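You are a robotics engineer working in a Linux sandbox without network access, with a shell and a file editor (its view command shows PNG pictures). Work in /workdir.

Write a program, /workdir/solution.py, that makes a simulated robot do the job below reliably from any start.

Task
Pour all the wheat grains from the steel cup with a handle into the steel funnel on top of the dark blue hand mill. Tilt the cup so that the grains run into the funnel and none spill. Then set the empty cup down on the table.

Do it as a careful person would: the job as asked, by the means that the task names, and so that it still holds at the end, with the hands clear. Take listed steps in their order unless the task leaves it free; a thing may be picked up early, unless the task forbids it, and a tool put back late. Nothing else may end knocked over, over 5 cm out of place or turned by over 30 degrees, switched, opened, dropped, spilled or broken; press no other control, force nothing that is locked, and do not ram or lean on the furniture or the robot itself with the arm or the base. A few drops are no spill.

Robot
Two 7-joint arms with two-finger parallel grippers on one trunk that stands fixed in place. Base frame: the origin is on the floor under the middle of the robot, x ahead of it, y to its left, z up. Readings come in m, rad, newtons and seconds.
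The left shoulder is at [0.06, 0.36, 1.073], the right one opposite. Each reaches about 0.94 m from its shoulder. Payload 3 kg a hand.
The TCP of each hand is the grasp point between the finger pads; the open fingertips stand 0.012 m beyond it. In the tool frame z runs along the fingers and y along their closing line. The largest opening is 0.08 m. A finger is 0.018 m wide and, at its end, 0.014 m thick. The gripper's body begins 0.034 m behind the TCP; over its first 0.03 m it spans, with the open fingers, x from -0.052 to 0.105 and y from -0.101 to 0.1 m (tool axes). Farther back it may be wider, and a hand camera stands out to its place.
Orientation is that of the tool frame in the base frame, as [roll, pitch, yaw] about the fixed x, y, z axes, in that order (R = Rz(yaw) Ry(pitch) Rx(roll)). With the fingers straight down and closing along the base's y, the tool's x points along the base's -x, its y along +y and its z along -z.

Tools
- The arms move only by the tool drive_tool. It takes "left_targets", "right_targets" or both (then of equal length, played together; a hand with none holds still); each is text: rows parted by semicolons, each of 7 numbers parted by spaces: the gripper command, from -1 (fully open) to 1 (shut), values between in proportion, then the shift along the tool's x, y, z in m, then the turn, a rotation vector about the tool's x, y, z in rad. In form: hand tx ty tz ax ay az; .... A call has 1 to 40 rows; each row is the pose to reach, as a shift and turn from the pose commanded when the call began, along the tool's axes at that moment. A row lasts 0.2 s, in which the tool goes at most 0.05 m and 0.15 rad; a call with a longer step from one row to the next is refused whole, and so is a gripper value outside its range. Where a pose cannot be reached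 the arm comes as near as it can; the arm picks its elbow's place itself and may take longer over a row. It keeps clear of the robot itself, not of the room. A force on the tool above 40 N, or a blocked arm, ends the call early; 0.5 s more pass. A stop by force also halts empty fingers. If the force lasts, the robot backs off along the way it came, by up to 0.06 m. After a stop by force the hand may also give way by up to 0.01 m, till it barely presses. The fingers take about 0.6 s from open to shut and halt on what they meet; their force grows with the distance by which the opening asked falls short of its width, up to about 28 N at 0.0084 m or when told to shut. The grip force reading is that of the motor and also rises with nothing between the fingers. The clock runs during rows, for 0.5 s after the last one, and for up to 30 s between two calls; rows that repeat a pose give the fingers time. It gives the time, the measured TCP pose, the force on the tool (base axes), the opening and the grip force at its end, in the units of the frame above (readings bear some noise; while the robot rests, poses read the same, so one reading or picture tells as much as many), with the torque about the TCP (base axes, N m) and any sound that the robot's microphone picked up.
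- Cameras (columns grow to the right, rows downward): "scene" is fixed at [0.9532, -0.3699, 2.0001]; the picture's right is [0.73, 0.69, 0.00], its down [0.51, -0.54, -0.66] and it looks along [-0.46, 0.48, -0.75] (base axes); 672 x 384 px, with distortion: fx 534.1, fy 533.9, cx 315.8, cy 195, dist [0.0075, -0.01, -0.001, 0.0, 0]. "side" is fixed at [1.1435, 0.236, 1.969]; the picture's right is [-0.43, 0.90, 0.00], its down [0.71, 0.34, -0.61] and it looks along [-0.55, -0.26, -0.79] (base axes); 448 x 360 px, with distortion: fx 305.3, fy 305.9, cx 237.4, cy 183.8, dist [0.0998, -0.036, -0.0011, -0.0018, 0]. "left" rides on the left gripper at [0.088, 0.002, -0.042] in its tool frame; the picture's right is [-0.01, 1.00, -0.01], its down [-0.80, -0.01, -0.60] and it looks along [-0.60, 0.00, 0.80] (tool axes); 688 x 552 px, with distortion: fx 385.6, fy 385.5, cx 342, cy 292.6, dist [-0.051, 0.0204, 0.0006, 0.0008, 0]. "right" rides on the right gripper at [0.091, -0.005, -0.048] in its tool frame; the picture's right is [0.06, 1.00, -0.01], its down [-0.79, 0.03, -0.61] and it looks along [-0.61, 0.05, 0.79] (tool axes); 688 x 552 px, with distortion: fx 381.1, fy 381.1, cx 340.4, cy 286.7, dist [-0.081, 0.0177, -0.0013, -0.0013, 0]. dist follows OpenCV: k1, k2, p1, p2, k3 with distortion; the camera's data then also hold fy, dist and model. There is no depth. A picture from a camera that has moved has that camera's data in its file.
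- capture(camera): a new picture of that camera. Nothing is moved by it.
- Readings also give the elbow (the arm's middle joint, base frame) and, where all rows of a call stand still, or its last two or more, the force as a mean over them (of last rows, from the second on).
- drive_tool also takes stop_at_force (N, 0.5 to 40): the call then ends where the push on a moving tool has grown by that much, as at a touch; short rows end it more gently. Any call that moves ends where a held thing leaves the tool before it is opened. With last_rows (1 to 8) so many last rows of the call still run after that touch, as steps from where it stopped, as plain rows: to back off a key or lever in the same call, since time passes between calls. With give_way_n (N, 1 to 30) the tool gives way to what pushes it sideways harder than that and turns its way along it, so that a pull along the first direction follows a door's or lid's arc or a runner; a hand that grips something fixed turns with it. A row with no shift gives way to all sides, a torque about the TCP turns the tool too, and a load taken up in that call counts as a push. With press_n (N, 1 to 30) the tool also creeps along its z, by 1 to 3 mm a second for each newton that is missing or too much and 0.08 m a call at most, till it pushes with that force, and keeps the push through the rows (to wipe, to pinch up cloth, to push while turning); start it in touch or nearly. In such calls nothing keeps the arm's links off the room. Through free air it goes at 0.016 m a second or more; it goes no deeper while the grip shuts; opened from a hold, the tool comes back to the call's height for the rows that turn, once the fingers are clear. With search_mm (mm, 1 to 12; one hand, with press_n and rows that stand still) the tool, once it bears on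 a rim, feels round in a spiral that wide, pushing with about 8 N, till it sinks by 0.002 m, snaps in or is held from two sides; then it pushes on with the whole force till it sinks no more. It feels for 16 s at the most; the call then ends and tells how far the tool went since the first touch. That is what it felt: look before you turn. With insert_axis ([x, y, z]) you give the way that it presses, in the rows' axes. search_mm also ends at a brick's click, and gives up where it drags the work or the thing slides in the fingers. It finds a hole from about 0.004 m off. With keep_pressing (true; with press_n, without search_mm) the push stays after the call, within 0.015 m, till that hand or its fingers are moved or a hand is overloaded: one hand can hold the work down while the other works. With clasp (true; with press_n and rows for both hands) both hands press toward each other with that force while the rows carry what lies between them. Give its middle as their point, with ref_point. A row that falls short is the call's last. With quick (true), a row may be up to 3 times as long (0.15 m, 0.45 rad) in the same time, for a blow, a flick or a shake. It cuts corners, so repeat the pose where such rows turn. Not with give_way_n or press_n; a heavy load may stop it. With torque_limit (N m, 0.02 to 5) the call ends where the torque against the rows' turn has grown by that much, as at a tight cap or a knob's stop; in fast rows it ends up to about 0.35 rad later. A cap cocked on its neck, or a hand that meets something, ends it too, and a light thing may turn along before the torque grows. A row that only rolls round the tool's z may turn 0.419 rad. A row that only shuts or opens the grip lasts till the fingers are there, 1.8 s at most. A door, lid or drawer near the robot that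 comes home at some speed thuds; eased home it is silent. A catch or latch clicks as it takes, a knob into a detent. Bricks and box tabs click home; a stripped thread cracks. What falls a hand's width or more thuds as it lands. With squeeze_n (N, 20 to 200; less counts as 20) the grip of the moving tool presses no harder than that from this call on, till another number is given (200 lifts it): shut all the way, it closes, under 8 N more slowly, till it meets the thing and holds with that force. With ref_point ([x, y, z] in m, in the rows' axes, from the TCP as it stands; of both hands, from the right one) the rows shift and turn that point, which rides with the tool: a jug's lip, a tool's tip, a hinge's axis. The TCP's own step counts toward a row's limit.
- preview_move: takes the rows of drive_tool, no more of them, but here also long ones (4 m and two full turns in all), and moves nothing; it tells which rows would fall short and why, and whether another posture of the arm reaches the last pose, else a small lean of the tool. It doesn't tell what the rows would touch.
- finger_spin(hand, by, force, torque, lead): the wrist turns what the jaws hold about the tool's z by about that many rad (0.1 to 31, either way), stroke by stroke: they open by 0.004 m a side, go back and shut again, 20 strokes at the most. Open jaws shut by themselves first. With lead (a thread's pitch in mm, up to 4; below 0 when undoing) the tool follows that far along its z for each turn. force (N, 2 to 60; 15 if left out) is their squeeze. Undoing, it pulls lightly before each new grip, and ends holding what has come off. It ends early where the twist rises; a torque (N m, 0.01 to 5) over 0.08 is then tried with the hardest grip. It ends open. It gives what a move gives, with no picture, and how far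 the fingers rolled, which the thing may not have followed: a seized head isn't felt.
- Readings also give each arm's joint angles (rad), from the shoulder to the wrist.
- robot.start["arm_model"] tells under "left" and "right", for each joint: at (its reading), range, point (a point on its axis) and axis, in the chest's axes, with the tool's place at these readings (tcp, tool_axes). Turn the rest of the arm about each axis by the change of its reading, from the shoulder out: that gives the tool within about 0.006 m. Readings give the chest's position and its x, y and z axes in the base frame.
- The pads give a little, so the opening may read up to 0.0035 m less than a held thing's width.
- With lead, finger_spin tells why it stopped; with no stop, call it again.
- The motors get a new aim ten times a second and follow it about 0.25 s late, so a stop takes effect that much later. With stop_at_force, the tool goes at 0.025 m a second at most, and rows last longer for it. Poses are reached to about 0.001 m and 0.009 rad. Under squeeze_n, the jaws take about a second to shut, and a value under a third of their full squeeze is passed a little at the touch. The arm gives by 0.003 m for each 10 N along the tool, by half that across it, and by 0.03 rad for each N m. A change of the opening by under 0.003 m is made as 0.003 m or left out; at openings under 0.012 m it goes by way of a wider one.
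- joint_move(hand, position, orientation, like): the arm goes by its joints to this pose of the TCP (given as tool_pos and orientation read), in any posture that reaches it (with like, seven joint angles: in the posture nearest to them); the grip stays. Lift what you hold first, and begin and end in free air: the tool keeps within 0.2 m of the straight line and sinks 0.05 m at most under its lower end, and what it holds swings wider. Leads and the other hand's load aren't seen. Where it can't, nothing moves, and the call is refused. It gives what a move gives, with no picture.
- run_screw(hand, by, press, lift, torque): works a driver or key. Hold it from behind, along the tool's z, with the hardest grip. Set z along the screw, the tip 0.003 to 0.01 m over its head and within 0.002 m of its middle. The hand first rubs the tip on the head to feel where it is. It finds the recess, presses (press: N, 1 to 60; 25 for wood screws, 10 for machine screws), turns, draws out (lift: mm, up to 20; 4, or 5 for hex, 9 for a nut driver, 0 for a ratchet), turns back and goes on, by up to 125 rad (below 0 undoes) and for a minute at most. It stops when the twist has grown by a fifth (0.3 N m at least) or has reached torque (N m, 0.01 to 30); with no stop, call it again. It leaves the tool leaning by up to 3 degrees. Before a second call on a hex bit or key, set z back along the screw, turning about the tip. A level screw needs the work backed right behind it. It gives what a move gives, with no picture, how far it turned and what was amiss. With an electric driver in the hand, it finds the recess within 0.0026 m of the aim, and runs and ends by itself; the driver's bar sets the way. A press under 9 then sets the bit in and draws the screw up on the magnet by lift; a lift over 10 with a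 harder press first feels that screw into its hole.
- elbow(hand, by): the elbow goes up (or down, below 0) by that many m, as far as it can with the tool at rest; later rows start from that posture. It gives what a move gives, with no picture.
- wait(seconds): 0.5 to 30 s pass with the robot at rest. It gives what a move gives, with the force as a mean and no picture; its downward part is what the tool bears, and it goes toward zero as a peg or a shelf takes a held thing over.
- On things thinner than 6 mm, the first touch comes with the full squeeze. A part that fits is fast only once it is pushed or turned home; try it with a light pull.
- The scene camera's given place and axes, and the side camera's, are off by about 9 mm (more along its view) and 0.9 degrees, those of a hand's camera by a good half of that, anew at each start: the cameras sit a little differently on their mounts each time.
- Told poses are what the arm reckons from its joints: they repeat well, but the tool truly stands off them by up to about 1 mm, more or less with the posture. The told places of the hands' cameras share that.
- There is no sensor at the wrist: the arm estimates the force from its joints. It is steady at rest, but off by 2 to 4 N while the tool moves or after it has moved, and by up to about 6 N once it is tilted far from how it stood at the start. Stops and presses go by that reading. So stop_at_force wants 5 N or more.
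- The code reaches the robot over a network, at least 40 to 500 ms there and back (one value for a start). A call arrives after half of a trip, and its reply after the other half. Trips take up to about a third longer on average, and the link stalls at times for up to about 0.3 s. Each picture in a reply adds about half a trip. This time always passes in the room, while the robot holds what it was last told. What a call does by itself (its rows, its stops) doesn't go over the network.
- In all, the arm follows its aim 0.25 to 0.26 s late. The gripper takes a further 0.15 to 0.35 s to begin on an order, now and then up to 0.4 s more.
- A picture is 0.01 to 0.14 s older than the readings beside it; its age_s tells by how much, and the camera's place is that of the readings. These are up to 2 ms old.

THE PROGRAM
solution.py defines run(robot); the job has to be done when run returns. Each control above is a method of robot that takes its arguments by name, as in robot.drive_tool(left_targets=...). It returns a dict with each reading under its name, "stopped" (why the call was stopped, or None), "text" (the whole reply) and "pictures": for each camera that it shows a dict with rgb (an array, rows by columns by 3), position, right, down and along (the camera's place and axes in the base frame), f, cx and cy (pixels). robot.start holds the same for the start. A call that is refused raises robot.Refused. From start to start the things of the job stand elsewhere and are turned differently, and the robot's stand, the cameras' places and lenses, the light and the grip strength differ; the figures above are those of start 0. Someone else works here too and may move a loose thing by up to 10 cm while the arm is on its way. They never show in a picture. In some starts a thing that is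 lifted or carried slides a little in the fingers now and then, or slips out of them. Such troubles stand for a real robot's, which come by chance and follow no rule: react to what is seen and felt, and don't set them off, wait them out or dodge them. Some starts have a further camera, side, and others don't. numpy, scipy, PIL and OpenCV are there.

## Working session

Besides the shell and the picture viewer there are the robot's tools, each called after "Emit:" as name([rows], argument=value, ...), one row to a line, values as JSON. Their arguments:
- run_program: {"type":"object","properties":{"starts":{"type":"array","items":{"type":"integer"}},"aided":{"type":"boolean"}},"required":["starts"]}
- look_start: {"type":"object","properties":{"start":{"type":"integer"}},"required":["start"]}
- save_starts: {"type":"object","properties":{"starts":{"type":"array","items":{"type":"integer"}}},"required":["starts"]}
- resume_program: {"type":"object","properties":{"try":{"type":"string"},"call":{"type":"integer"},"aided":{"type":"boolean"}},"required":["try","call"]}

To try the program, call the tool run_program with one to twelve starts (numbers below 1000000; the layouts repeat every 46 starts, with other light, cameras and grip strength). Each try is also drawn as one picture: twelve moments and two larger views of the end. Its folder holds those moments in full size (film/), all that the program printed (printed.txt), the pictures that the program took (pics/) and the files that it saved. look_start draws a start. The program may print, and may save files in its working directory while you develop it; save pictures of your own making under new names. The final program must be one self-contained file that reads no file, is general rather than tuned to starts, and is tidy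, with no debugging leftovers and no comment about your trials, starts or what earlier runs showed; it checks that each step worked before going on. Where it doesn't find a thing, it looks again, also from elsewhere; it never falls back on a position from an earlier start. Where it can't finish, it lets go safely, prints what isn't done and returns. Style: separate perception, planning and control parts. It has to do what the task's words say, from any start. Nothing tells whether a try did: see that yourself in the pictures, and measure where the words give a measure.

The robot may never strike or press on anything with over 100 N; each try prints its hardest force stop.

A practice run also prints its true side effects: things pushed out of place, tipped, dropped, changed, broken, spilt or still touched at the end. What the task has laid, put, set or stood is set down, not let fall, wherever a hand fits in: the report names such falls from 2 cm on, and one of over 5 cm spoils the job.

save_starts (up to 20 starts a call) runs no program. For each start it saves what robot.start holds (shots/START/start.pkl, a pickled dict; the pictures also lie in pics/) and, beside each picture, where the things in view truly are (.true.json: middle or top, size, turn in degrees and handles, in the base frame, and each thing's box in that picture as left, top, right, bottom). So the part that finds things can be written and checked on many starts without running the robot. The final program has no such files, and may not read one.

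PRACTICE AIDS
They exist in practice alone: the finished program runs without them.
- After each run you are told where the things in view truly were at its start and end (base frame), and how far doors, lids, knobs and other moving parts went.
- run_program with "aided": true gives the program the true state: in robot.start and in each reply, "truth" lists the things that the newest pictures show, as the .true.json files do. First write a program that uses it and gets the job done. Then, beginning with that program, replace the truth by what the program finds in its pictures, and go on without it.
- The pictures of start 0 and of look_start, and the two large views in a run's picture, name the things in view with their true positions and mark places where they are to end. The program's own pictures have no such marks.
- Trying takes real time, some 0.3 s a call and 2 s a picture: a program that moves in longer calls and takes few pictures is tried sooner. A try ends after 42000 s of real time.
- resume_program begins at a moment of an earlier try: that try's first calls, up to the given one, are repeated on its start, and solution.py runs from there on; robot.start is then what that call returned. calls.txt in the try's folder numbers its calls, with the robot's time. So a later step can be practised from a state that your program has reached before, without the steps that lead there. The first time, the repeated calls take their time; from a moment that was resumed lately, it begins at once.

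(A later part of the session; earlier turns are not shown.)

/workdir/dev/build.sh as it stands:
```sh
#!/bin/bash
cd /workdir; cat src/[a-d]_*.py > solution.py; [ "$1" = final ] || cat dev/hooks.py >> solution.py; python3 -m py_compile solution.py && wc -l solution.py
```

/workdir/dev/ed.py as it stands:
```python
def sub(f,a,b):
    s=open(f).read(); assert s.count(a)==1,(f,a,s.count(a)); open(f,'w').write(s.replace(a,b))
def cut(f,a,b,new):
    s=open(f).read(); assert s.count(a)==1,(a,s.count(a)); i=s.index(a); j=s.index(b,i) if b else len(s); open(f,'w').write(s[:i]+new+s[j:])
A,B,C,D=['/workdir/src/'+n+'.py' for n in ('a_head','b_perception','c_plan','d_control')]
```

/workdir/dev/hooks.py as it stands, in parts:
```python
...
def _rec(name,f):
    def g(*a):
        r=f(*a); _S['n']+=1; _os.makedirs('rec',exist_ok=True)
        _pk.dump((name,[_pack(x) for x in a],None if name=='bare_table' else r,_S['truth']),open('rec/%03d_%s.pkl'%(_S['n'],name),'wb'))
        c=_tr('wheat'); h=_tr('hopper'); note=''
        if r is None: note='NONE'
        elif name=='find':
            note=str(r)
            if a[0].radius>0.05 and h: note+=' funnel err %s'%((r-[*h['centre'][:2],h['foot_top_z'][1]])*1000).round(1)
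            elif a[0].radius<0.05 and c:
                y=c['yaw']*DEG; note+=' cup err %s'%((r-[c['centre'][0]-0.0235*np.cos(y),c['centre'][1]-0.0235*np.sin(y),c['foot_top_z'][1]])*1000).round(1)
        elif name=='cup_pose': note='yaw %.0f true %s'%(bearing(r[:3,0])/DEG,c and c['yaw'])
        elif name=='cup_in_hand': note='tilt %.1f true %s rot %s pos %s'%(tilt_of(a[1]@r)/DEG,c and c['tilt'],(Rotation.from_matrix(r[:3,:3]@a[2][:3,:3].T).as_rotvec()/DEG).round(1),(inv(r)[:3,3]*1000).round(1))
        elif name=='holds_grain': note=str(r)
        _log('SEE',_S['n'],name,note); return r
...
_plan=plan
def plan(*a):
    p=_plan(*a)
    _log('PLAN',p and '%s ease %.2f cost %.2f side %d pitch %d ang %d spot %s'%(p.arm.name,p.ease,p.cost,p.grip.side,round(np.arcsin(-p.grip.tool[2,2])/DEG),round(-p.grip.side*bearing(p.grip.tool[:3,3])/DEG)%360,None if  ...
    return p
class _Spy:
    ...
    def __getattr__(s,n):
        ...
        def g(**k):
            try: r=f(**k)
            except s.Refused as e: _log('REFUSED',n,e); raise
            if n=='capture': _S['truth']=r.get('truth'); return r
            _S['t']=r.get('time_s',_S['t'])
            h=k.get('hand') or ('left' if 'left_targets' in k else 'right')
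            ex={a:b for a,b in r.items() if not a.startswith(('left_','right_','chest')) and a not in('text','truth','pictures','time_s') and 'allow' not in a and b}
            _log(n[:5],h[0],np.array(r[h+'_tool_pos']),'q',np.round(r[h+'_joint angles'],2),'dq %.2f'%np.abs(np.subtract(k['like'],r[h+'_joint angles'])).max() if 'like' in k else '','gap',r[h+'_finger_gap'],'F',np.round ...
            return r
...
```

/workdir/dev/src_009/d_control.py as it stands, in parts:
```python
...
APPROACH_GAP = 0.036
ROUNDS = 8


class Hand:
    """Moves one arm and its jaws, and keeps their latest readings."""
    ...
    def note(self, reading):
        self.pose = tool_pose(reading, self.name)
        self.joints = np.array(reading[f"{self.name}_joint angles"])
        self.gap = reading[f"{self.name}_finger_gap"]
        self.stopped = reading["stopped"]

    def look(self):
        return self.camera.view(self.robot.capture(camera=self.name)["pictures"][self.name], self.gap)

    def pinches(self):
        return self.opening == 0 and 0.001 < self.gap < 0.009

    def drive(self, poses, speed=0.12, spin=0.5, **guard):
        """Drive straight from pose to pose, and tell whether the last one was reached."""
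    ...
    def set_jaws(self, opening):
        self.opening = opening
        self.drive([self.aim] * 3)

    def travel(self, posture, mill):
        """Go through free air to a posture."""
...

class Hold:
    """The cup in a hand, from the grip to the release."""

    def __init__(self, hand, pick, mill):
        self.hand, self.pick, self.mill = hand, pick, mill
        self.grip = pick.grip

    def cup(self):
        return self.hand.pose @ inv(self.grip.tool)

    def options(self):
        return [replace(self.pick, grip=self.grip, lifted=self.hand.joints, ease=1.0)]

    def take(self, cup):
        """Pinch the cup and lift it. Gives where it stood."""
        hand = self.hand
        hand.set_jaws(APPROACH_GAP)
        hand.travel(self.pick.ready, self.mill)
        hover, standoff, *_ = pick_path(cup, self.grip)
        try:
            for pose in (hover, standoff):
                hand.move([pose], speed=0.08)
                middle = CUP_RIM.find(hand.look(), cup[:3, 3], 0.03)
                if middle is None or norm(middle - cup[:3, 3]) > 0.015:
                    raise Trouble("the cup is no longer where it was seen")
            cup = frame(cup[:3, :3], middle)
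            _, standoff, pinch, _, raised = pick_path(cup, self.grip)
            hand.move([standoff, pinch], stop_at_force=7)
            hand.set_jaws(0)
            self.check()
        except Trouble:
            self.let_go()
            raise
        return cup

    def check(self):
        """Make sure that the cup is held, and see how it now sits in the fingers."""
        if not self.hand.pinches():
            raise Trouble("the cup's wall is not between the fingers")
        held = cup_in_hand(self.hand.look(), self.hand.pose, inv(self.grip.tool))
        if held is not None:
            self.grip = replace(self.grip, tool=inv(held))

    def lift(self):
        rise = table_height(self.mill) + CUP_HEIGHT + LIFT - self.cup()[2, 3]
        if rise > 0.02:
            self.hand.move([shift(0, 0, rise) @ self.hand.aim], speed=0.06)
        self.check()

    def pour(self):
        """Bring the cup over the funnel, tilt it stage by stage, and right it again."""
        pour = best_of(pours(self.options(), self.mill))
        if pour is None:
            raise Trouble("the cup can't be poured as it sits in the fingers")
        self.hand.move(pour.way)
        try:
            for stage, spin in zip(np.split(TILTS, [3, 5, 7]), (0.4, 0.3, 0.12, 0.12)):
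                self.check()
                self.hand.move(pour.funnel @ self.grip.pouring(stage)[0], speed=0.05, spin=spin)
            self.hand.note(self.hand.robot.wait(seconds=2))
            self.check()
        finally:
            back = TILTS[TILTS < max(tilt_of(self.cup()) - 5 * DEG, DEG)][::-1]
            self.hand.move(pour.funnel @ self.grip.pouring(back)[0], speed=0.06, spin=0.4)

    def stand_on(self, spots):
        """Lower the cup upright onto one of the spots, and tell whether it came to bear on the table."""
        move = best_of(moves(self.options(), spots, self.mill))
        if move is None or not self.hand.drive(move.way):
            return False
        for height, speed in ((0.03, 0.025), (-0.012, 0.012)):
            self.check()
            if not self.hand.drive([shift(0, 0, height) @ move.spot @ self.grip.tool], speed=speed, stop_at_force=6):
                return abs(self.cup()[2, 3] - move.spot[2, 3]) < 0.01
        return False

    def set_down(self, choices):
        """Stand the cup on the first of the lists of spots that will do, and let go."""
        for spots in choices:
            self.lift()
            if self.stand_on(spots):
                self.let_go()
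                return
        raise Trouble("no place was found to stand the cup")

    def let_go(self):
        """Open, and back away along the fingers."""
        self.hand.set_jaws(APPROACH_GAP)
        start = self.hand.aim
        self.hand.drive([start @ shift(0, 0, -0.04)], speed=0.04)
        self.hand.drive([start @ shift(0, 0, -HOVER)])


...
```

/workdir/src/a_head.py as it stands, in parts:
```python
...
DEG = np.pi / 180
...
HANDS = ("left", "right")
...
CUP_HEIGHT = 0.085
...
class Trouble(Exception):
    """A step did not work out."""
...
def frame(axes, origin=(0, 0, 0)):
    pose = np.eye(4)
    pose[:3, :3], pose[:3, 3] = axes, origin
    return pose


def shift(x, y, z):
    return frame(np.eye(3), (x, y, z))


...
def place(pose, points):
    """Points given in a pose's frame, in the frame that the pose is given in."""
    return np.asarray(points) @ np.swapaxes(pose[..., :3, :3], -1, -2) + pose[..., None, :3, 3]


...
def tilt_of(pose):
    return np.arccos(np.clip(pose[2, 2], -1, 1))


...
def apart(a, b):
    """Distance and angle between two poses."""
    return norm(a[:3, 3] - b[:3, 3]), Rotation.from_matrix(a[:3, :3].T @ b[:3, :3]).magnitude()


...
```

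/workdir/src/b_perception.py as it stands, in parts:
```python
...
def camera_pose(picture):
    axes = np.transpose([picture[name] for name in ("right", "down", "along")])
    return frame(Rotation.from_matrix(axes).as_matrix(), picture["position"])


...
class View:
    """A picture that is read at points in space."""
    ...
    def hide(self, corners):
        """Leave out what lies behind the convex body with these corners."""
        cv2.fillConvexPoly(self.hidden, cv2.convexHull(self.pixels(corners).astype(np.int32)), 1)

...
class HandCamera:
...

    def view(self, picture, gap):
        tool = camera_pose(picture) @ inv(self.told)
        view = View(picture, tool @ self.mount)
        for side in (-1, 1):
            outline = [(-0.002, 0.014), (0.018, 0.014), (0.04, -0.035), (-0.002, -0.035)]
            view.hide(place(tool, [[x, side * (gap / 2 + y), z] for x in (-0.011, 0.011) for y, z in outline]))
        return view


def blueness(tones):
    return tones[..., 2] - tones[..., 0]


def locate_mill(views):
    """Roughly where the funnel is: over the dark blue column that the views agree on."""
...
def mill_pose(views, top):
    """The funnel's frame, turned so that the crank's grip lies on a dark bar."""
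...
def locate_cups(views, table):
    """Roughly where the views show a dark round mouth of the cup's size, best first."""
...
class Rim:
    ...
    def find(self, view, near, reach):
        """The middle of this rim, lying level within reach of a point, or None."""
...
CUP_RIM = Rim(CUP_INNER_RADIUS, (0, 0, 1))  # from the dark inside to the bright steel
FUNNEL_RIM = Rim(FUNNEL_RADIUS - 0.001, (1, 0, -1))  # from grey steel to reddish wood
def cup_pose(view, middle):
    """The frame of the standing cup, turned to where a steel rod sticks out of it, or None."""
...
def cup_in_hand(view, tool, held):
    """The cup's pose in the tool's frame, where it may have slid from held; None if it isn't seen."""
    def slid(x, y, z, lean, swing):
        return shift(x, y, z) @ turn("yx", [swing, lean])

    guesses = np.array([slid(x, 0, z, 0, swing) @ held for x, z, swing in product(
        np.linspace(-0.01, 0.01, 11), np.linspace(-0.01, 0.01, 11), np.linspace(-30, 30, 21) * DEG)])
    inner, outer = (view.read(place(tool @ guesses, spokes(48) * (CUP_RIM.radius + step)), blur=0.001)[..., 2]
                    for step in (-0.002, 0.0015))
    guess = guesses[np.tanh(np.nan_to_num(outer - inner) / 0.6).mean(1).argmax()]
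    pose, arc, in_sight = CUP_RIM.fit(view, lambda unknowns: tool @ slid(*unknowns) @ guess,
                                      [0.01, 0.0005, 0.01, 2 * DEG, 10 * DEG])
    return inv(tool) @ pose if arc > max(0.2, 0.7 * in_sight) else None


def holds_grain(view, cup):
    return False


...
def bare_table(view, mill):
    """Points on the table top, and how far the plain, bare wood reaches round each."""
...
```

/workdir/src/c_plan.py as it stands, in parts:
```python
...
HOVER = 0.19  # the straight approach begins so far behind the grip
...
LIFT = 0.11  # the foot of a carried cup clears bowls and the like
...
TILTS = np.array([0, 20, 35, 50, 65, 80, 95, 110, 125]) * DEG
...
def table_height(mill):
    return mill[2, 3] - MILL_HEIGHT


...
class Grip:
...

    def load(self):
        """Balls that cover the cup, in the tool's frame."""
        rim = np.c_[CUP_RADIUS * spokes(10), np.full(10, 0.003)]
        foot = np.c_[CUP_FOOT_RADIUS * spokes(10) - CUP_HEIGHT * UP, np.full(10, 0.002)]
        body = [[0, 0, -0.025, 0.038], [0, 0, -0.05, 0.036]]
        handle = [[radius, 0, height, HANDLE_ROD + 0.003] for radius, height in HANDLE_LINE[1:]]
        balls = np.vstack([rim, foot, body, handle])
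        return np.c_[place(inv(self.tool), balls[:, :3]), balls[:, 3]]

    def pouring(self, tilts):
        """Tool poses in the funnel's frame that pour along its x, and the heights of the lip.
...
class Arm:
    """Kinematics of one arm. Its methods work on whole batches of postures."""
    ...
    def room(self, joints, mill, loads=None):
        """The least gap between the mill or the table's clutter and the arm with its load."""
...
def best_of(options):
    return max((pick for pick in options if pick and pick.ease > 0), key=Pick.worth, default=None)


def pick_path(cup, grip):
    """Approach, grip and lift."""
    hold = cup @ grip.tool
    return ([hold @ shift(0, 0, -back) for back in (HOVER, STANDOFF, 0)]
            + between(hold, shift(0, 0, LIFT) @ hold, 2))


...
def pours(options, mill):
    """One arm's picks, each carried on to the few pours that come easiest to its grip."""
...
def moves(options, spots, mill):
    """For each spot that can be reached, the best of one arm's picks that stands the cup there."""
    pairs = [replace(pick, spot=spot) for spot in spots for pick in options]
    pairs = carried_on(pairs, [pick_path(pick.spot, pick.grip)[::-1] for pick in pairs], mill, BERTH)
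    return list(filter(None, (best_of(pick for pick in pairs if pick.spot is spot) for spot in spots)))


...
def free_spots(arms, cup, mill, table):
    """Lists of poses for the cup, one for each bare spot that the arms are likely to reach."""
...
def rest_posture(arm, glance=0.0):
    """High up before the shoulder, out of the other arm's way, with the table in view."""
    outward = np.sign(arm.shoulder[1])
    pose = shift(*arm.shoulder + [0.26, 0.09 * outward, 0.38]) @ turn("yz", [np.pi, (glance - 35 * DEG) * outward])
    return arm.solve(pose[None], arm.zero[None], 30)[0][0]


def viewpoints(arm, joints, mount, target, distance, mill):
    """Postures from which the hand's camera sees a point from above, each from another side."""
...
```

```bash
cd /workdir/dev && python3 - <<'EOF'
from ed import *
cut(B,"    def view(self, picture, gap):","def blueness",'''    def view(self, picture, gap=None):
        """A picture of this camera; given the gap between the fingers, these are left out."""
        tool = camera_pose(picture) @ inv(self.told)
        view = View(picture, tool @ self.mount)
        for side in () if gap is None else (-1, 1):
            outline = [(-0.002, 0.014), (0.018, 0.014), (0.04, -0.035), (-0.002, -0.035)]
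            view.hide(place(tool, [[x, side * (gap / 2 + y), z] for x in (-0.011, 0.011) for y, z in outline]))
        return view


''')
sub(B,"np.linspace(-0.01, 0.01, 11), np.linspace(-0.01, 0.01, 11), np.linspace(-30, 30, 21) * DEG)])","np.linspace(-0.014, 0.008, 12), np.linspace(-0.008, 0.02, 15), np.linspace(-24, 24, 17) * DEG)])")
cut(D,"class Hold:",None,'''class Hold:
    """The cup in a hand, from the grip to the release."""

    def __init__(self, hand, pick, cup, mill):
        self.hand, self.pick, self.home, self.mill = hand, pick, cup, mill
        self.grip = pick.grip
        self.trail = []  # the way that the cup has come from above its home

    def cup(self):
        return self.hand.pose @ inv(self.grip.tool)

    def options(self):
        return [replace(self.pick, grip=self.grip, lifted=self.hand.joints, ease=1.0)]

    def take(self):
        """Close in on the cup, looking on the way, and pinch its wall."""
        hand = self.hand
        for stage in range(2):
            hand.move([pick_path(self.home, self.grip)[stage]], speed=0.08)
            middle = CUP_RIM.find(hand.look(), self.home[:3, 3], 0.03)
            if middle is None or norm(middle - self.home[:3, 3]) > 0.012:
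                raise Trouble("the cup is no longer where it was seen")
            self.home = frame(self.home[:3, :3], middle)
        hand.move(pick_path(self.home, self.grip)[1:3], stop_at_force=7)
        hand.set_jaws(0)
        self.check()

    def check(self):
        """Make sure that the cup is held, and see how it now sits in the fingers."""
        if not self.hand.pinches():
            raise Trouble("the cup's wall is not between the fingers")
        held = cup_in_hand(self.hand.look(), self.hand.pose, inv(self.grip.tool))
        if held is not None:
            self.grip = replace(self.grip, tool=inv(held))

    def lift(self):
        rise = table_height(self.mill) + CUP_HEIGHT + LIFT - self.cup()[2, 3]
        if rise > 0.02:
            self.hand.move([shift(0, 0, rise) @ self.hand.aim], speed=0.06)
        self.check()

    def carry(self, way):
        self.trail += [self.hand.aim, *way]
        return self.hand.drive(way)

    def pour(self):
        """Bring the cup over the funnel, tilt it stage by stage, and right it again."""
        pour = best_of(pours(self.options(), self.mill))
        if pour is None or not self.carry(pour.way):
            raise Trouble("the cup could not be brought over the funnel")
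        try:
            for stage, spin in zip(np.split(TILTS, [3, 5, 7]), (0.4, 0.3, 0.12, 0.12)):
                self.check()
                self.hand.move(pour.funnel @ self.grip.pouring(stage)[0], speed=0.05, spin=spin)
            self.hand.pause(2)
            self.check()
        finally:
            back = TILTS[TILTS < max(tilt_of(self.cup()) - 5 * DEG, DEG)][::-1]
            self.hand.move(pour.funnel @ self.grip.pouring(back)[0], speed=0.06, spin=0.4)

    def lower(self, spot):
        """Lower the cup upright onto a spot, and tell whether it came to bear on the table."""
        for height, speed in ((0.03, 0.025), (-0.012, 0.012)):
            self.check()
            if not self.hand.drive([shift(0, 0, height) @ spot @ self.grip.tool], speed=speed, stop_at_force=6):
                break
        return self.cup()[2, 3] < spot[2, 3] + 0.01

    def set_down(self, choices):
        """Stand the cup on one of the first list of spots that will do, else back the way it came."""
        for spots in choices:
            if self.cup()[2, 3] < self.home[2, 3] + 0.005:
                return
            self.lift()
            move = best_of(moves(self.options(), spots, self.mill))
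            if move and self.carry(move.way) and self.lower(move.spot):
                return
        self.lift()
        if self.trail:
            nearest = np.argmin([apart(pose, self.hand.pose)[0] for pose in self.trail])
            self.hand.move(self.trail[nearest::-1])
        if not self.lower(self.home):
            raise Trouble("no place was found to stand the cup")

    def release(self, choices):
        """Set the cup down if it is held, then open and back away along the fingers."""
        hand = self.hand
        try:
            if hand.pinches():
                self.set_down(choices)
        except Trouble:
            if hand.pinches():
                raise
        hand.set_jaws(APPROACH_GAP)
        start = hand.aim
        if start[2, 3] < self.home[2, 3] + LIFT:
            hand.drive([start @ shift(0, 0, -0.05)], speed=0.04)
            hand.drive([start @ shift(0, 0, -HOVER)])


class Job:
    def __init__(self, robot):
        self.robot = robot
        self.hands = [Hand(robot, name) for name in HANDS]
        self.mill = self.pourer = self.table = None
        self.pours = self.relays = 0

    def do(self):
        self.find_mill()
        for _ in range(ROUNDS):
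            cup, view = self.find_cup()
            if self.pours and not holds_grain(view, cup):
                return self.check_funnel()
            if self.pours == MOST_POURS:
                raise Trouble("some grains stay in the cup")
            try:
                self.handle(cup)
            except Trouble as trouble:
                if any(hand.pinches() for hand in self.hands):
                    raise
                print(f"Looking again, because {trouble}.")
        raise Trouble("the cup was not seen empty")

    def rest(self, but=None, glance=0.0):
        for hand in self.hands:
            if hand is not but and not hand.pinches():
                hand.travel(rest_posture(hand.arm, glance), self.mill)

    def overviews(self):
        """Pictures from the resting hands, turned another way each time, and from the fixed cameras."""
        for glance in np.array([0, 25, -25]) * DEG:
            self.rest(glance=glance)
            fixed = [View(self.robot.capture(camera=name)["pictures"][name])
                     for name in self.robot.start["pictures"] if glance and name not in HANDS]
            yield [hand.look() for hand in self.hands] + fixed

    def close_looks(self, hand, target, distance):
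        """Pictures of a point from above, each from another side."""
        self.rest(but=hand)
        for posture in islice(viewpoints(hand.arm, hand.joints, hand.camera.mount, target, distance, self.mill), 3):
            hand.travel(posture, self.mill)
            yield hand.look()

    def find_mill(self):
        pictures = self.robot.start["pictures"]
        first = ([hand.camera.view(pictures[hand.name], hand.gap) for hand in self.hands]
                 + [View(picture) for name, picture in pictures.items() if name not in HANDS])
        for views in chain([first], self.overviews()):
            guess = locate_mill(views)
            if guess is None:
                continue
            self.mill = mill_pose(views[:2], guess)
            self.pourer = min(self.hands, key=lambda hand: norm(hand.arm.shoulder - guess))
            for view in self.close_looks(self.pourer, guess, 0.28):
                top = FUNNEL_RIM.find(view, guess, 0.08)
                if top is not None:
                    self.mill = mill_pose(views[:2], top)
                    return
        raise Trouble("the mill's funnel was not found")

    def find_cup(self):
        """The standing cup's pose, and a close picture of it."""
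        for views in self.overviews():
            self.table = bare_table(views[1 - self.hands.index(self.pourer)], self.mill)
            for guess in locate_cups(views, table_height(self.mill)):
                hand = min(self.hands, key=lambda hand: norm(hand.arm.shoulder - guess))
                for view in self.close_looks(hand, guess, 0.25):
                    middle = CUP_RIM.find(view, guess, 0.12)
                    cup = None if middle is None else cup_pose(view, middle)
                    if cup is not None:
                        return cup, view
        raise Trouble("the cup was not found standing on the table")

    def handle(self, cup):
        """Take the cup once: to pour it, or to stand it where it can be poured from."""
        arms = [hand.arm for hand in self.hands]
        pick = plan(arms, self.pourer.arm, cup, self.mill, self.table, 0.2 + 0.4 * self.relays)
        if pick is None:
            raise Trouble("neither hand can get at the cup")
        hand = self.hands[arms.index(pick.arm)]
        self.rest(but=hand)
        hand.set_jaws(APPROACH_GAP)
        hand.travel(pick.ready, self.mill)
        hold, wanted = Hold(hand, pick, cup, self.mill), []
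        try:
            hold.take()
            hold.lift()
            if not hold.grip.firm():
                raise Trouble("the cup has slid to the fingertips")
            if pick.spot is None:
                hold.pour()
                self.pours += 1
            else:
                wanted = [[pick.spot]]
                self.relays += 1
        finally:
            others = islice(free_spots([hand.arm], cup, self.mill, self.table), 3)
            hold.release(chain(wanted, [[hold.home]], others))

    def check_funnel(self):
        if not any(holds_grain(view, self.mill) for view in self.close_looks(self.pourer, self.mill[:3, 3], 0.28)):
            raise Trouble("no grain is to be seen in the funnel")


def run(robot):
    job = Job(robot)
    try:
        job.do()
        print("The wheat is in the funnel and the empty cup stands on the table.")
    except (Trouble, robot.Refused) as trouble:
        print(f"Not done: {trouble}. The cup has {'' if job.pours else 'not '}been poured.")
    try:
        job.rest()
    except Trouble as trouble:
        print(f"The hands are not back at rest: {trouble}.")
''')
sub(D,"ROUNDS = 8\n","ROUNDS = 10\nMOST_POURS = 3\n")
sub(D,'''        return self.camera.view(self.robot.capture(camera=self.name)["pictures"][self.name], self.gap)
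''','''        picture = self.robot.capture(camera=self.name)["pictures"][self.name]
        return self.camera.view(picture, None if self.pinches() else self.gap)

    def pause(self, seconds):
        self.note(self.robot.wait(seconds=seconds))
''')
sub(C,'''    def load(self):
''','''    def firm(self):
        """Whether the middle of the pads lies below the rim."""
        return self.tool[2, 3] < 0

    def load(self):
''')
sub(B,'''def holds_grain(view, cup):
    return False
''','''def holds_grain(view, vessel):
    return vessel[2, 3] > 1.1
''')
H='/workdir/dev/hooks.py'
sub(H,"note='tilt %.1f true %s rot %s pos %s'%(tilt_of(a[1]@r)/DEG,c and c['tilt'],","note='tilt %.1f true %s err %s rot %s pos %s'%(tilt_of(a[1]@r)/DEG,c and c['tilt'],c and ((place(a[1]@r,[[0.0235,0,-0.0425]])[0]-c['centre'])*1000).round(),")
sub(H,"'gap',r[h+'_finger_gap'],","'room %.3f'%Arm(s.start,h).room(np.array([r[h+'_joint angles']]),_S['mill'])[0] if 'mill' in _S else '','gap',r[h+'_finger_gap'],")
sub(H,"    p=_plan(*a)\n","    p=_plan(*a); _S['mill']=a[3]\n")
EOF
cd /workdir && dev/build.sh
```

```text
1096 solution.py
```

Emit:
run_program(starts=[0,3,4,5,10,11,20,22,24,29,31,33], aided=true)

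```text
start 0: the program ran to its end; ended at 183 s after 99 calls; force stops 0; side effects: none; picture: runs/012_start0/film.png
truly, at the start (base frame, m): cup of wheat middle [0.795, 0.213, 0.907], turned -48.0 degrees; grain mill's hopper middle [0.749, -0.159, 1.182], turned 3.0 degrees
truly, at the end (base frame, m): cup of wheat middle [0.735, 0.033, 0.907], turned -118.0 degrees; grain mill's hopper middle [0.749, -0.159, 1.182], turned 3.0 degrees
truly, parts that move: grain mill crank turns from 0 (shut) to 360 (open) degrees: 0 at the start, 0 to 0 on the way, 0 at the end; burr screw turns from 0 (shut) to 90 (open) degrees: 0 at the start, 0 to 0 on the way, 0 at the end; kitchen scale tare button slides from 0 (shut) to 2 (open) mm: -0 at the start, -0 to -0 on the way, -0 at the end; grain mill crank grip turns from 0 (shut) to 360 (open) degrees: 0 at the start, 0 to 0 on the way, 0 at the end
The wheat is in the funnel and the empty cup stands on the table.

start 3: the program ran to its end; ended at 183 s after 101 calls; force stops 0; side effects: none; picture: runs/012_start3/film.png
truly, at the start (base frame, m): cup of wheat middle [0.683, 0.232, 0.908], turned 67.0 degrees; grain mill's hopper middle [0.753, -0.345, 1.183], turned 3.0 degrees
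truly, at the end (base frame, m): cup of wheat middle [0.477, 0.152, 0.908], turned -62.0 degrees; grain mill's hopper middle [0.753, -0.345, 1.183], turned 3.0 degrees
truly, parts that move: grain mill crank turns from 0 (shut) to 360 (open) degrees: 0 at the start, 0 to 0 on the way, 0 at the end; burr screw turns from 0 (shut) to 90 (open) degrees: 0 at the start, 0 to 0 on the way, 0 at the end; kitchen scale tare button slides from 0 (shut) to 2 (open) mm: -0 at the start, -0 to -0 on the way, -0 at the end; table right north drawer slides from 0 (shut) to 288 (open) mm: 0 at the start, 0 to 0 on the way, 0 at the end; grain mill crank grip turns from 0 (shut) to 360 (open) degrees: 0 at the start, 0 to 0 on the way, 0 at the end
The wheat is in the funnel and the empty cup stands on the table.

start 4: the program ran to its end; ended at 150 s after 85 calls; force stops 0; side effects: none; picture: runs/012_start4/film.png
truly, at the start (base frame, m): cup of wheat middle [0.775, 0.228, 0.893], turned -15.0 degrees; grain mill's hopper middle [0.611, -0.264, 1.168], turned -41.0 degrees
truly, at the end (base frame, m): cup of wheat middle [0.773, -0.025, 0.893], turned -115.0 degrees; grain mill's hopper middle [0.611, -0.264, 1.168], turned -41.0 degrees
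truly, parts that move: burr screw turns from 0 (shut) to 90 (open) degrees: 0 at the start, 0 to 0 on the way, 0 at the end; grain mill crank turns from 0 (shut) to 360 (open) degrees: 0 at the start, 0 to 0 on the way, 0 at the end; kitchen scale tare button slides from 0 (shut) to 2 (open) mm: -0 at the start, -0 to -0 on the way, -0 at the end; grain mill crank grip turns from 0 (shut) to 360 (open) degrees: 0 at the start, 0 to 0 on the way, 0 at the end; table left south drawer slides from 0 (shut) to 288 (open) mm: 0 at the start, 0 to 0 on the way, 0 at the end
The wheat is in the funnel and the empty cup stands on the table.

start 5: the program ran to its end; ended at 169 s after 90 calls; force stops 0; side effects: none; picture: runs/012_start5/film.png
truly, at the start (base frame, m): cup of wheat middle [0.704, 0.084, 0.904], turned -44.0 degrees; grain mill's hopper middle [0.735, -0.132, 1.179], turned 1.0 degrees
truly, at the end (base frame, m): cup of wheat middle [0.467, -0.12, 0.904], turned -119.0 degrees; grain mill's hopper middle [0.735, -0.132, 1.179], turned 1.0 degrees
truly, parts that move: grain mill crank turns from 0 (shut) to 360 (open) degrees: 0 at the start, 0 to 0 on the way, 0 at the end; burr screw turns from 0 (shut) to 90 (open) degrees: 0 at the start, 0 to 0 on the way, 0 at the end; grain mill crank grip turns from 0 (shut) to 360 (open) degrees: 0 at the start, 0 to 0 on the way, 0 at the end; kitchen scale tare button slides from 0 (shut) to 2 (open) mm: -0 at the start, -0 to -0 on the way, -0 at the end; table left south drawer slides from 0 (shut) to 288 (open) mm: 0 at the start, 0 to 0 on the way, 0 at the end
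The wheat is in the funnel and the empty cup stands on the table.

start 10: the program ran to its end; ended at 178 s after 91 calls; force stops 0; side effects: none; picture: runs/012_start10/film.png
truly, at the start (base frame, m): cup of wheat middle [0.819, -0.043, 0.901], turned -175.0 degrees; grain mill's hopper middle [0.691, -0.177, 1.176], turned -6.0 degrees
truly, at the end (base frame, m): cup of wheat middle [0.628, -0.035, 0.901], turned -137.0 degrees; grain mill's hopper middle [0.691, -0.177, 1.176], turned -6.0 degrees
truly, parts that move: grain mill crank turns from 0 (shut) to 360 (open) degrees: 0 at the start, 0 to 0 on the way, 0 at the end; burr screw turns from 0 (shut) to 90 (open) degrees: 0 at the start, 0 to 0 on the way, 0 at the end; grain mill crank grip turns from 0 (shut) to 360 (open) degrees: 0 at the start, 0 to 0 on the way, 0 at the end; kitchen scale tare button slides from 0 (shut) to 2 (open) mm: -0 at the start, -0 to -0 on the way, -0 at the end; table left south drawer slides from 0 (shut) to 288 (open) mm: 0 at the start, 0 to 0 on the way, 0 at the end
The wheat is in the funnel and the empty cup stands on the table.

start 11: the program ran to its end; ended at 119 s after 59 calls; force stops 0; side effects: none; picture: runs/012_start11/film.png
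truly, at the start (base frame, m): cup of wheat middle [0.372, 0.157, 0.902], turned -156.0 degrees; grain mill's hopper middle [0.661, -0.249, 1.177], turned 4.0 degrees
truly, at the end (base frame, m): cup of wheat middle [0.376, 0.156, 0.902], turned -154.0 degrees; grain mill's hopper middle [0.661, -0.249, 1.177], turned 4.0 degrees
truly, parts that move: grain mill crank turns from 0 (shut) to 360 (open) degrees: 0 at the start, 0 to 0 on the way, 0 at the end; burr screw turns from 0 (shut) to 90 (open) degrees: 0 at the start, 0 to 0 on the way, 0 at the end; kitchen scale tare button slides from 0 (shut) to 2 (open) mm: -0 at the start, -0 to -0 on the way, -0 at the end; grain mill crank grip turns from 0 (shut) to 360 (open) degrees: 0 at the start, 0 to 0 on the way, 0 at the end
The wheat is in the funnel and the empty cup stands on the table.

start 20: the program ran to its end; ended at 193 s after 94 calls; force stops 0; side effects: none; picture: runs/012_start20/film.png
truly, at the start (base frame, m): cup of wheat middle [0.77, 0.167, 0.901], turned -92.0 degrees; grain mill's hopper middle [0.733, -0.075, 1.176], turned 3.0 degrees
truly, at the end (base frame, m): cup of wheat middle [0.643, 0.096, 0.901], turned -118.0 degrees; grain mill's hopper middle [0.733, -0.075, 1.176], turned 3.0 degrees
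truly, parts that move: grain mill crank turns from 0 (shut) to 360 (open) degrees: 0 at the start, 0 to 0 on the way, 0 at the end; burr screw turns from 0 (shut) to 90 (open) degrees: 0 at the start, 0 to 0 on the way, 0 at the end; grain mill crank grip turns from 0 (shut) to 360 (open) degrees: 0 at the start, 0 to 0 on the way, 0 at the end; kitchen scale tare button slides from 0 (shut) to 2 (open) mm: -0 at the start, -0 to -0 on the way, -0 at the end; table left south drawer slides from 0 (shut) to 288 (open) mm: 0 at the start, 0 to 0 on the way, 0 at the end
The wheat is in the funnel and the empty cup stands on the table.

start 22: the program ran to its end; ended at 145 s after 60 calls; force stops 0; side effects: none; picture: runs/012_start22/film.png
truly, at the start (base frame, m): cup of wheat middle [0.545, 0.347, 0.899], turned 81.0 degrees; grain mill's hopper middle [0.73, -0.154, 1.175], turned 0.0 degrees
truly, at the end (base frame, m): cup of wheat middle [0.543, 0.349, 0.899], turned 85.0 degrees; grain mill's hopper middle [0.73, -0.154, 1.175], turned 0.0 degrees
truly, parts that move: grain mill crank turns from 0 (shut) to 360 (open) degrees: 0 at the start, 0 to 0 on the way, 0 at the end; burr screw turns from 0 (shut) to 90 (open) degrees: 0 at the start, 0 to 0 on the way, 0 at the end; kitchen scale tare button slides from 0 (shut) to 2 (open) mm: -0 at the start, -0 to -0 on the way, -0 at the end; grain mill crank grip turns from 0 (shut) to 360 (open) degrees: 0 at the start, 0 to 0 on the way, 0 at the end
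The wheat is in the funnel and the empty cup stands on the table.

start 24: the program ran to its end; ended at 158 s after 87 calls; force stops 0; side effects: none; picture: runs/012_start24/film.png
truly, at the start (base frame, m): cup of wheat middle [0.694, 0.148, 0.901], turned -138.0 degrees; grain mill's hopper middle [0.686, -0.085, 1.176], turned 1.0 degrees
truly, at the end (base frame, m): cup of wheat middle [0.398, 0.007, 0.901], turned -119.0 degrees; grain mill's hopper middle [0.686, -0.085, 1.176], turned 1.0 degrees
truly, parts that move: grain mill crank turns from 0 (shut) to 360 (open) degrees: 0 at the start, 0 to 0 on the way, 0 at the end; burr screw turns from 0 (shut) to 90 (open) degrees: 0 at the start, 0 to 0 on the way, 0 at the end; grain mill crank grip turns from 0 (shut) to 360 (open) degrees: 0 at the start, 0 to 0 on the way, 0 at the end; kitchen scale tare button slides from 0 (shut) to 2 (open) mm: -0 at the start, -0 to -0 on the way, -0 at the end; table left south drawer slides from 0 (shut) to 288 (open) mm: 0 at the start, 0 to 0 on the way, 0 at the end
The wheat is in the funnel and the empty cup stands on the table.

start 29: the program ran to its end; ended at 203 s after 94 calls; force stops 0; side effects: none; picture: runs/012_start29/film.png
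truly, at the start (base frame, m): cup of wheat middle [0.651, -0.055, 0.912], turned -100.0 degrees; grain mill's hopper middle [0.684, -0.214, 1.187], turned -7.0 degrees
truly, at the end (base frame, m): cup of wheat middle [0.7, 0.074, 0.912], turned -86.0 degrees; grain mill's hopper middle [0.684, -0.214, 1.187], turned -7.0 degrees
truly, parts that move: grain mill crank turns from 0 (shut) to 360 (open) degrees: 0 at the start, 0 to 0 on the way, 0 at the end; burr screw turns from 0 (shut) to 90 (open) degrees: 0 at the start, 0 to 0 on the way, 0 at the end; grain mill crank grip turns from 0 (shut) to 360 (open) degrees: 0 at the start, 0 to 0 on the way, 0 at the end; kitchen scale tare button slides from 0 (shut) to 2 (open) mm: -0 at the start, -0 to -0 on the way, -0 at the end
The wheat is in the funnel and the empty cup stands on the table.

start 31: the program ran to its end; ended at 203 s after 86 calls; force stops 0; side effects: none; picture: runs/012_start31/film.png
truly, at the start (base frame, m): cup of wheat middle [0.732, 0.239, 0.909], turned 85.0 degrees; grain mill's hopper middle [0.732, -0.082, 1.184], turned 5.0 degrees
truly, at the end (base frame, m): cup of wheat middle [0.444, 0.298, 0.909], turned -89.0 degrees; grain mill's hopper middle [0.732, -0.082, 1.184], turned 5.0 degrees
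truly, parts that move: grain mill crank turns from 0 (shut) to 360 (open) degrees: 0 at the start, 0 to 0 on the way, 0 at the end; burr screw turns from 0 (shut) to 90 (open) degrees: 0 at the start, 0 to 0 on the way, 0 at the end; kitchen scale tare button slides from 0 (shut) to 2 (open) mm: -0 at the start, -0 to -0 on the way, -0 at the end; grain mill crank grip turns from 0 (shut) to 360 (open) degrees: 0 at the start, 0 to 0 on the way, 0 at the end; table left south drawer slides from 0 (shut) to 288 (open) mm: 0 at the start, 0 to 0 on the way, 0 at the end
The wheat is in the funnel and the empty cup stands on the table.

start 33: the program ran to its end; ended at 317 s after 160 calls; force stops 0; side effects: wheat cup tipped; picture: runs/012_start33/film.png
truly, at the start (base frame, m): cup of wheat middle [0.747, 0.051, 0.903], turned 150.0 degrees; grain mill's hopper middle [0.747, -0.068, 1.178], turned 4.0 degrees
truly, at the end (base frame, m): cup of wheat middle [0.446, -0.001, 0.894], turned -172.0 degrees; grain mill's hopper middle [0.747, -0.068, 1.178], turned 4.0 degrees
truly, parts that move: grain mill crank turns from 0 (shut) to 360 (open) degrees: 0 at the start, 0 to 0 on the way, 0 at the end; burr screw turns from 0 (shut) to 90 (open) degrees: 0 at the start, 0 to 0 on the way, 0 at the end; grain mill crank grip turns from 0 (shut) to 360 (open) degrees: 0 at the start, 0 to 0 on the way, 0 at the end; table left south drawer slides from 0 (shut) to 288 (open) mm: 0 at the start, 0 to 0 on the way, 0 at the end; kitchen scale tare button slides from 0 (shut) to 2 (open) mm: -0 at the start, -0 to -0 on the way, -0 at the end; tortilla press lever turns from -8 (shut) to 95 (open) degrees: 95 at the start, 95 to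 95 on the way, 95 at the end
Not done: the cup was not found standing on the table. The cup has been poured.
```

```bash
cd /workdir && cat runs/012_start33/printed.txt; cut -c1-200 runs/012_start33/log.txt | grep -v joint | head -90
```

```text
Not done: the cup was not found standing on the table. The cup has been poured.
  12.5 SEE 1 find [ 0.749 -0.066  1.225] funnel err [2.5 1.8 0.8]
  17.4 SEE 2 bare_table 
  17.4 SEE 3 locate_cups 
  23.1 SEE 4 find [0.767 0.036 0.946] cup err [-0.7 -3.2  0.6]
  23.1 SEE 5 cup_pose yaw -63 true 150.0
  23.1 PLAN left ease 0.31 cost 0.54 side -1 pitch 54 ang 128 spot [0.464 0.388 0.946]
  41.1 drive l [0.777 0.141 1.084] q [-0.01  0.73  0.15  1.14  0.87  1.44  1.3 ]  room 0.103 gap 0.0363 F [2. 1. 0.] 
  51.9 drive l [0.688 0.13  1.084] q [-0.48  0.2   0.85  2.1   0.05  0.29 -3.32]  room 0.097 gap 0.0363 F [1. 1. 0.] 
  51.9 SEE 6 find [0.77  0.037 0.946] cup err [ 2.7 -2.1  0.6]
  54.6 drive l [0.751 0.093 0.987] q [-0.13  0.55  0.52  1.86 -0.28  0.19 -3.08]  room 0.053 gap 0.0363 F [0. 0. 2.] 
  54.6 SEE 7 find [0.769 0.038 0.946] cup err [ 1.9 -1.4  1.1]
  58.7 drive l [0.784 0.069 0.932] q [ 0.01  0.73  0.39  1.69 -0.3   0.17 -3.08]  room 0.033 gap 0.0363 F [ 0. -1.  1.] 
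  60.4 drive l [0.784 0.07  0.932] q [ 0.01  0.73  0.39  1.69 -0.3   0.16 -3.07]  room 0.033 gap 0.0038 F [ 2. -1.  1.] 
  60.4 SEE 8 cup_in_hand tilt 0.7 true 0 err [ 34. -32.   1.] rot [0.1 0.6 0. ] pos [-24.2  25.5 -14.4]
  63.5 drive l [0.784 0.07  1.041] q [-0.08  0.57  0.52  1.66 -0.25  0.36 -3.09]  room 0.025 gap 0.0038 F [ 2.  0. -1.] 
  63.5 SEE 9 cup_in_hand tilt 2.0 true 1 err [ 35. -31.   1.] rot [1.8 0.8 0. ] pos [-23.7  25.9 -14.5]
  63.5 SEE 10 cup_in_hand tilt 2.0 true 1 err [ 36. -31.   2.] rot [ 0.1 -0.  -0. ] pos [-23.8  25.9 -14.9]
  69.1 drive l [0.474 0.421 1.041] q [-2.38  0.97  1.98  2.78 -0.76  0.56 -3.3 ]  room 0.165 gap 0.0032 F [ 1.  0. -2.] 
  69.1 SEE 11 cup_in_hand tilt 5.2 true 6 err [ 34. -31.   6.] rot [-2.8  4.7 -0.1] pos [-23.2  26.2 -12.7]
  73.4 drive l [0.475 0.421 0.964] q [-2.25  0.78  1.76  2.8  -0.96  0.37 -3.19]  room 0.092 gap 0.0032 F [1. 1. 0.] 
  73.4 SEE 12 cup_in_hand tilt 2.6 true 2 err [ 36. -31.   2.] rot [0.9 2.3 0. ] pos [-23.7  25.8 -10.9]
  77.5 drive l [0.475 0.422 0.934] q [-2.15  0.72  1.64  2.79 -0.99  0.31 -3.19]  room 0.064 gap 0.0029 F [0. 0. 1.] {'stopped': "stopped in row 15 (left hand): the force on the tool changed by as muc
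  79.4 drive l [0.474 0.421 0.934] q [-2.16  0.71  1.65  2.79 -0.99  0.32 -3.18]  room 0.065 gap 0.0359 F [ 1. -1.  1.] 
  81.5 drive l [0.455 0.435 0.978] q [-2.37  0.9   1.85  2.82 -0.93  0.54 -3.24]  room 0.110 gap 0.0359 F [1. 1. 1.] 
  83.6 drive l [0.398 0.471 1.101] q [-2.49  1.41  2.17  2.74 -0.83  1.16 -3.25]  room 0.198 gap 0.0359 F [2. 0. 0.] 
  94.1 SEE 13 bare_table 
  94.1 SEE 14 locate_cups 
  97.8 SEE 15 find [0.459 0.391 0.945] cup err [-2.   2.7 -0.1]
  97.8 SEE 16 cup_pose yaw 157 true 156.0
  97.8 PLAN left ease 1.00 cost 0.86 side 1 pitch 67 ang 128 spot [0.672 0.076 0.946]
 116.8 drive l [0.502 0.348 1.109] q [ 0.08  0.    0.1   1.95 -0.31  1.75 -0.48]  room 0.227 gap 0.0359 F [-1.  0.  1.] 
 119.2 drive l [0.538 0.355 1.098] q [ 0.05 -0.05  0.06  2.03 -0.25  1.47 -0.87]  room 0.235 gap 0.0359 F [1. 0. 1.] 
 119.2 SEE 17 find [0.46  0.392 0.944] cup err [-1.4  3.4 -1.1]
 121.9 drive l [0.508 0.389 0.987] q [ 0.01 -0.03  0.02  2.3  -0.3   1.17 -0.85]  room 0.123 gap 0.0359 F [ 0. -0.  2.] 
 121.9 SEE 18 find [0.46  0.391 0.945] cup err [-1.2  2.5  0. ]
 126.8 drive l [0.49  0.408 0.923] q [-0.01  0.04 -0.    2.42 -0.34  0.99 -0.82]  room 0.059 gap 0.0359 F [1. 1. 1.] 
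 128.5 drive l [0.49  0.408 0.923] q [-0.01  0.04 -0.    2.41 -0.35  0.99 -0.83]  room 0.059 gap 0.0042 F [2. 2. 2.] 
 128.5 SEE 19 cup_in_hand tilt 1.7 true 0 err [-2. -1.  0.] rot [ 0.3 -1.8 -0. ] pos [-23.4 -25.8 -23.1]
 131.6 drive l [0.49  0.408 1.032] q [ 0.11 -0.14 -0.1   2.31 -0.31  1.26 -0.9 ]  room 0.169 gap 0.0042 F [-1.  0. -1.] 
 131.6 SEE 20 cup_in_hand tilt 1.9 true 2 err [-2. -1.  1.] rot [-1.5  0.5 -0. ] pos [-22.5 -26.6 -22.9]
 131.6 SEE 21 cup_in_hand tilt 1.7 true 2 err [-2.  1. -0.] rot [-0.3  1.6 -0. ] pos [-23.  -26.3 -21.6]
 137.2 drive l [0.661 0.109 1.034] q [0.3  0.48 0.01 1.48 0.33 1.41 0.61]  room 0.057 gap 0.0029 F [ 2.  0. -1.] 
 137.2 SEE 22 cup_in_hand tilt 3.0 true 1 err [-4. -1. -1.] rot [0.7 3.  0. ] pos [-23.7 -26.  -20.4]
 141.5 drive l [0.661 0.11  0.956] q [0.31 0.53 0.   1.6  0.31 1.21 0.58]  room 0.062 gap 0.0029 F [ 1. -0. -2.] 
 141.5 SEE 23 cup_in_hand tilt 0.6 true 2 err [-3. -2. -1.] rot [ 0.3 -0.6 -0. ] pos [-23.6 -26.1 -20.7]
 145.8 drive l [0.661 0.11  0.924] q [0.31 0.57 0.01 1.62 0.32 1.16 0.56]  room 0.063 gap 0.0029 F [1. 1. 2.] {'stopped': "stopped in row 16 (left hand): the force on the tool changed by as much as wa
 147.5 drive l [0.661 0.11  0.924] q [0.31 0.57 0.01 1.62 0.32 1.16 0.56]  room 0.063 gap 0.0359 F [1. 0. 1.] 
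 149.6 drive l [0.674 0.121 0.971] q [0.29 0.55 0.   1.54 0.31 1.27 0.58]  room 0.066 gap 0.0359 F [ 1. -0. -0.] 
 151.5 drive l [0.711 0.151 1.102] q [ 0.23  0.6  -0.01  1.12  0.28  1.64  0.62]  room 0.071 gap 0.0359 F [ 0.  1. -1.] 
 155.5 SEE 24 bare_table 
 155.5 SEE 25 locate_cups 
 162.4 SEE 26 find [0.676 0.075 0.945] cup err [-1.5 -3.3 -0.3]
 162.4 SEE 27 cup_pose yaw -120 true -118.0
 162.4 PLAN right ease 0.84 cost 0.10 side -1 pitch 60 ang 200 spot None
 170.0 drive r [ 0.32  -0.45   1.453] q [ 0.34 -0.6  -0.3   1.55 -0.2   2.17 -0.65]  room 0.407 gap 0.0357 F [-1. -1.  1.] 
 174.6 drive r [0.592 0.144 1.091] q [ 0.65  0.49  0.28  1.42 -0.7   1.15 -1.81]  room 0.135 gap 0.0357 F [-0.  1. -0.] 
 174.6 SEE 28 find [0.68  0.08  0.944] cup err [ 3.3  1.7 -0.7]
 177.3 drive r [0.654 0.127 0.987] q [ 0.61  0.68  0.22  1.38 -0.76  0.99 -1.79]  room 0.064 gap 0.0357 F [1. 1. 1.] 
 177.3 SEE 29 find [0.68  0.079 0.945] cup err [2.8 0.6 0.3]
 181.4 drive r [0.686 0.114 0.927] q [ 0.59  0.81  0.19  1.32 -0.79  0.91 -1.79]  room 0.046 gap 0.0357 F [-1. -1.  1.] 
 183.1 drive r [0.686 0.114 0.928] q [ 0.59  0.81  0.19  1.32 -0.79  0.91 -1.79]  room 0.046 gap 0.005 F [-0.  0.  2.] 
 183.1 SEE 30 cup_in_hand tilt 0.4 true 0 err [-0.  1.  0.] rot [0.5 0.2 0. ] pos [-32.  -15.5 -18.2]
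 186.2 drive r [0.686 0.114 1.037] q [ 0.57  0.69  0.24  1.25 -0.72  1.07 -1.91]  room 0.034 gap 0.004 F [-1.  1. -1.] 
 186.2 SEE 31 cup_in_hand tilt 6.4 true 6 err [ 2.  1. -0.] rot [3.  5.7 0.2] pos [-33.3 -13.2  -9.1]
 192.2 drive r [ 0.61  -0.141  1.321] q [ 0.32 -0.08  0.14  1.65 -0.3   1.25 -2.69]  room 0.114 gap 0.004 F [-0. -1. -2.] 
 192.2 SEE 32 cup_in_hand tilt 0.2 true 0 err [3. 1. 0.] rot [-0.1 -0.4  0. ] pos [-33.2 -13.2  -9.2]
 196.5 drive r [ 0.692 -0.109  1.344] q [ 0.27  0.46  0.12  0.77  0.07  1.69 -1.92]  room 0.106 gap 0.0029 F [-1. -1. -2.] 
 196.5 SEE 33 cup_in_hand tilt 33.1 true 32 err [ 3. -1. -1.] rot [-2.1  0.7 -0. ] pos [-32.8 -14.6  -9.1]
 201.1 drive r [ 0.782 -0.065  1.335] q [ 0.3   0.39  0.07  1.15  0.22  0.88 -1.22]  room 0.082 gap 0.0029 F [-0. -2. -1.] 
 201.1 SEE 34 cup_in_hand tilt 61.3 true 61 err [ 2. -2. -2.] rot [-1.  4. -0.] pos [-32.5 -14.7  -8. ]
 207.2 drive r [ 0.782 -0.065  1.321] q [-0.02  0.31  0.52  1.5   1.22  0.25 -2.12]  room 0.018 gap 0.0029 F [ 2.  0. -0.] 
 207.2 SEE 35 cup_in_hand tilt 95.1 true 95 err [ 2. -1. -2.] rot [-0.4 -0.4  0. ] pos [-32.5 -14.9  -8.2]
 212.7 drive r [ 0.759 -0.095  1.347] q [-0.24  0.2   0.61  1.64  2.4   0.62 -3.13]  room 0.018 gap 0.0029 F [ 2.  1. -2.] 
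 215.4 wait r [ 0.759 -0.095  1.347] q [-0.24  0.2   0.61  1.64  2.4   0.62 -3.13]  room 0.017 gap 0.0029 F [ 2.  1. -3.] 
 215.4 SEE 36 cup_in_hand tilt 124.4 true 125 err [ 2.  0. -1.] rot [-1.1 -0.2  0. ] pos [-32.9 -14.7  -6.6]
 224.6 drive r [ 0.622 -0.134  1.327] q [ 0.22  0.03  0.22  1.45 -0.16  1.4  -2.6 ]  room 0.111 gap 0.0029 F [ 0. -1. -1.] 
 225.7 drive r [ 0.609 -0.14   1.323] q [ 0.22 -0.05  0.22  1.58 -0.2   1.31 -2.72]  room 0.115 gap 0.0029 F [-0.  1.  1.] 
 225.7 SEE 37 cup_in_hand tilt 0.8 true 1 err [ 2.  0. -0.] rot [ 1. -0. -0.] pos [-33.  -14.9  -7.7]
 229.1 drive r [0.556 0.029 1.238] q [ 0.38  0.11  0.4   1.58 -0.38  1.3  -2.2 ]  room 0.095 gap 0.0 F [-0. -1. -0.] {'stopped': 'stopped in row 12 (right hand): the held thing left the tool; the comm
 230.8 drive r [0.556 0.029 1.239] q [ 0.38  0.11  0.4   1.58 -0.38  1.3  -2.2 ]  room 0.096 gap 0.0359 F [-0. -0.  0.] 
 235.0 SEE 38 bare_table 
 235.0 SEE 39 locate_cups 
 239.2 SEE 40 find NONE
 242.0 SEE 41 find NONE
 244.6 SEE 42 find NONE
 248.4 SEE 43 bare_table 
 248.4 SEE 44 locate_cups 
 254.9 SEE 45 find NONE
 257.3 SEE 46 find NONE
 259.9 SEE 47 find NONE
```

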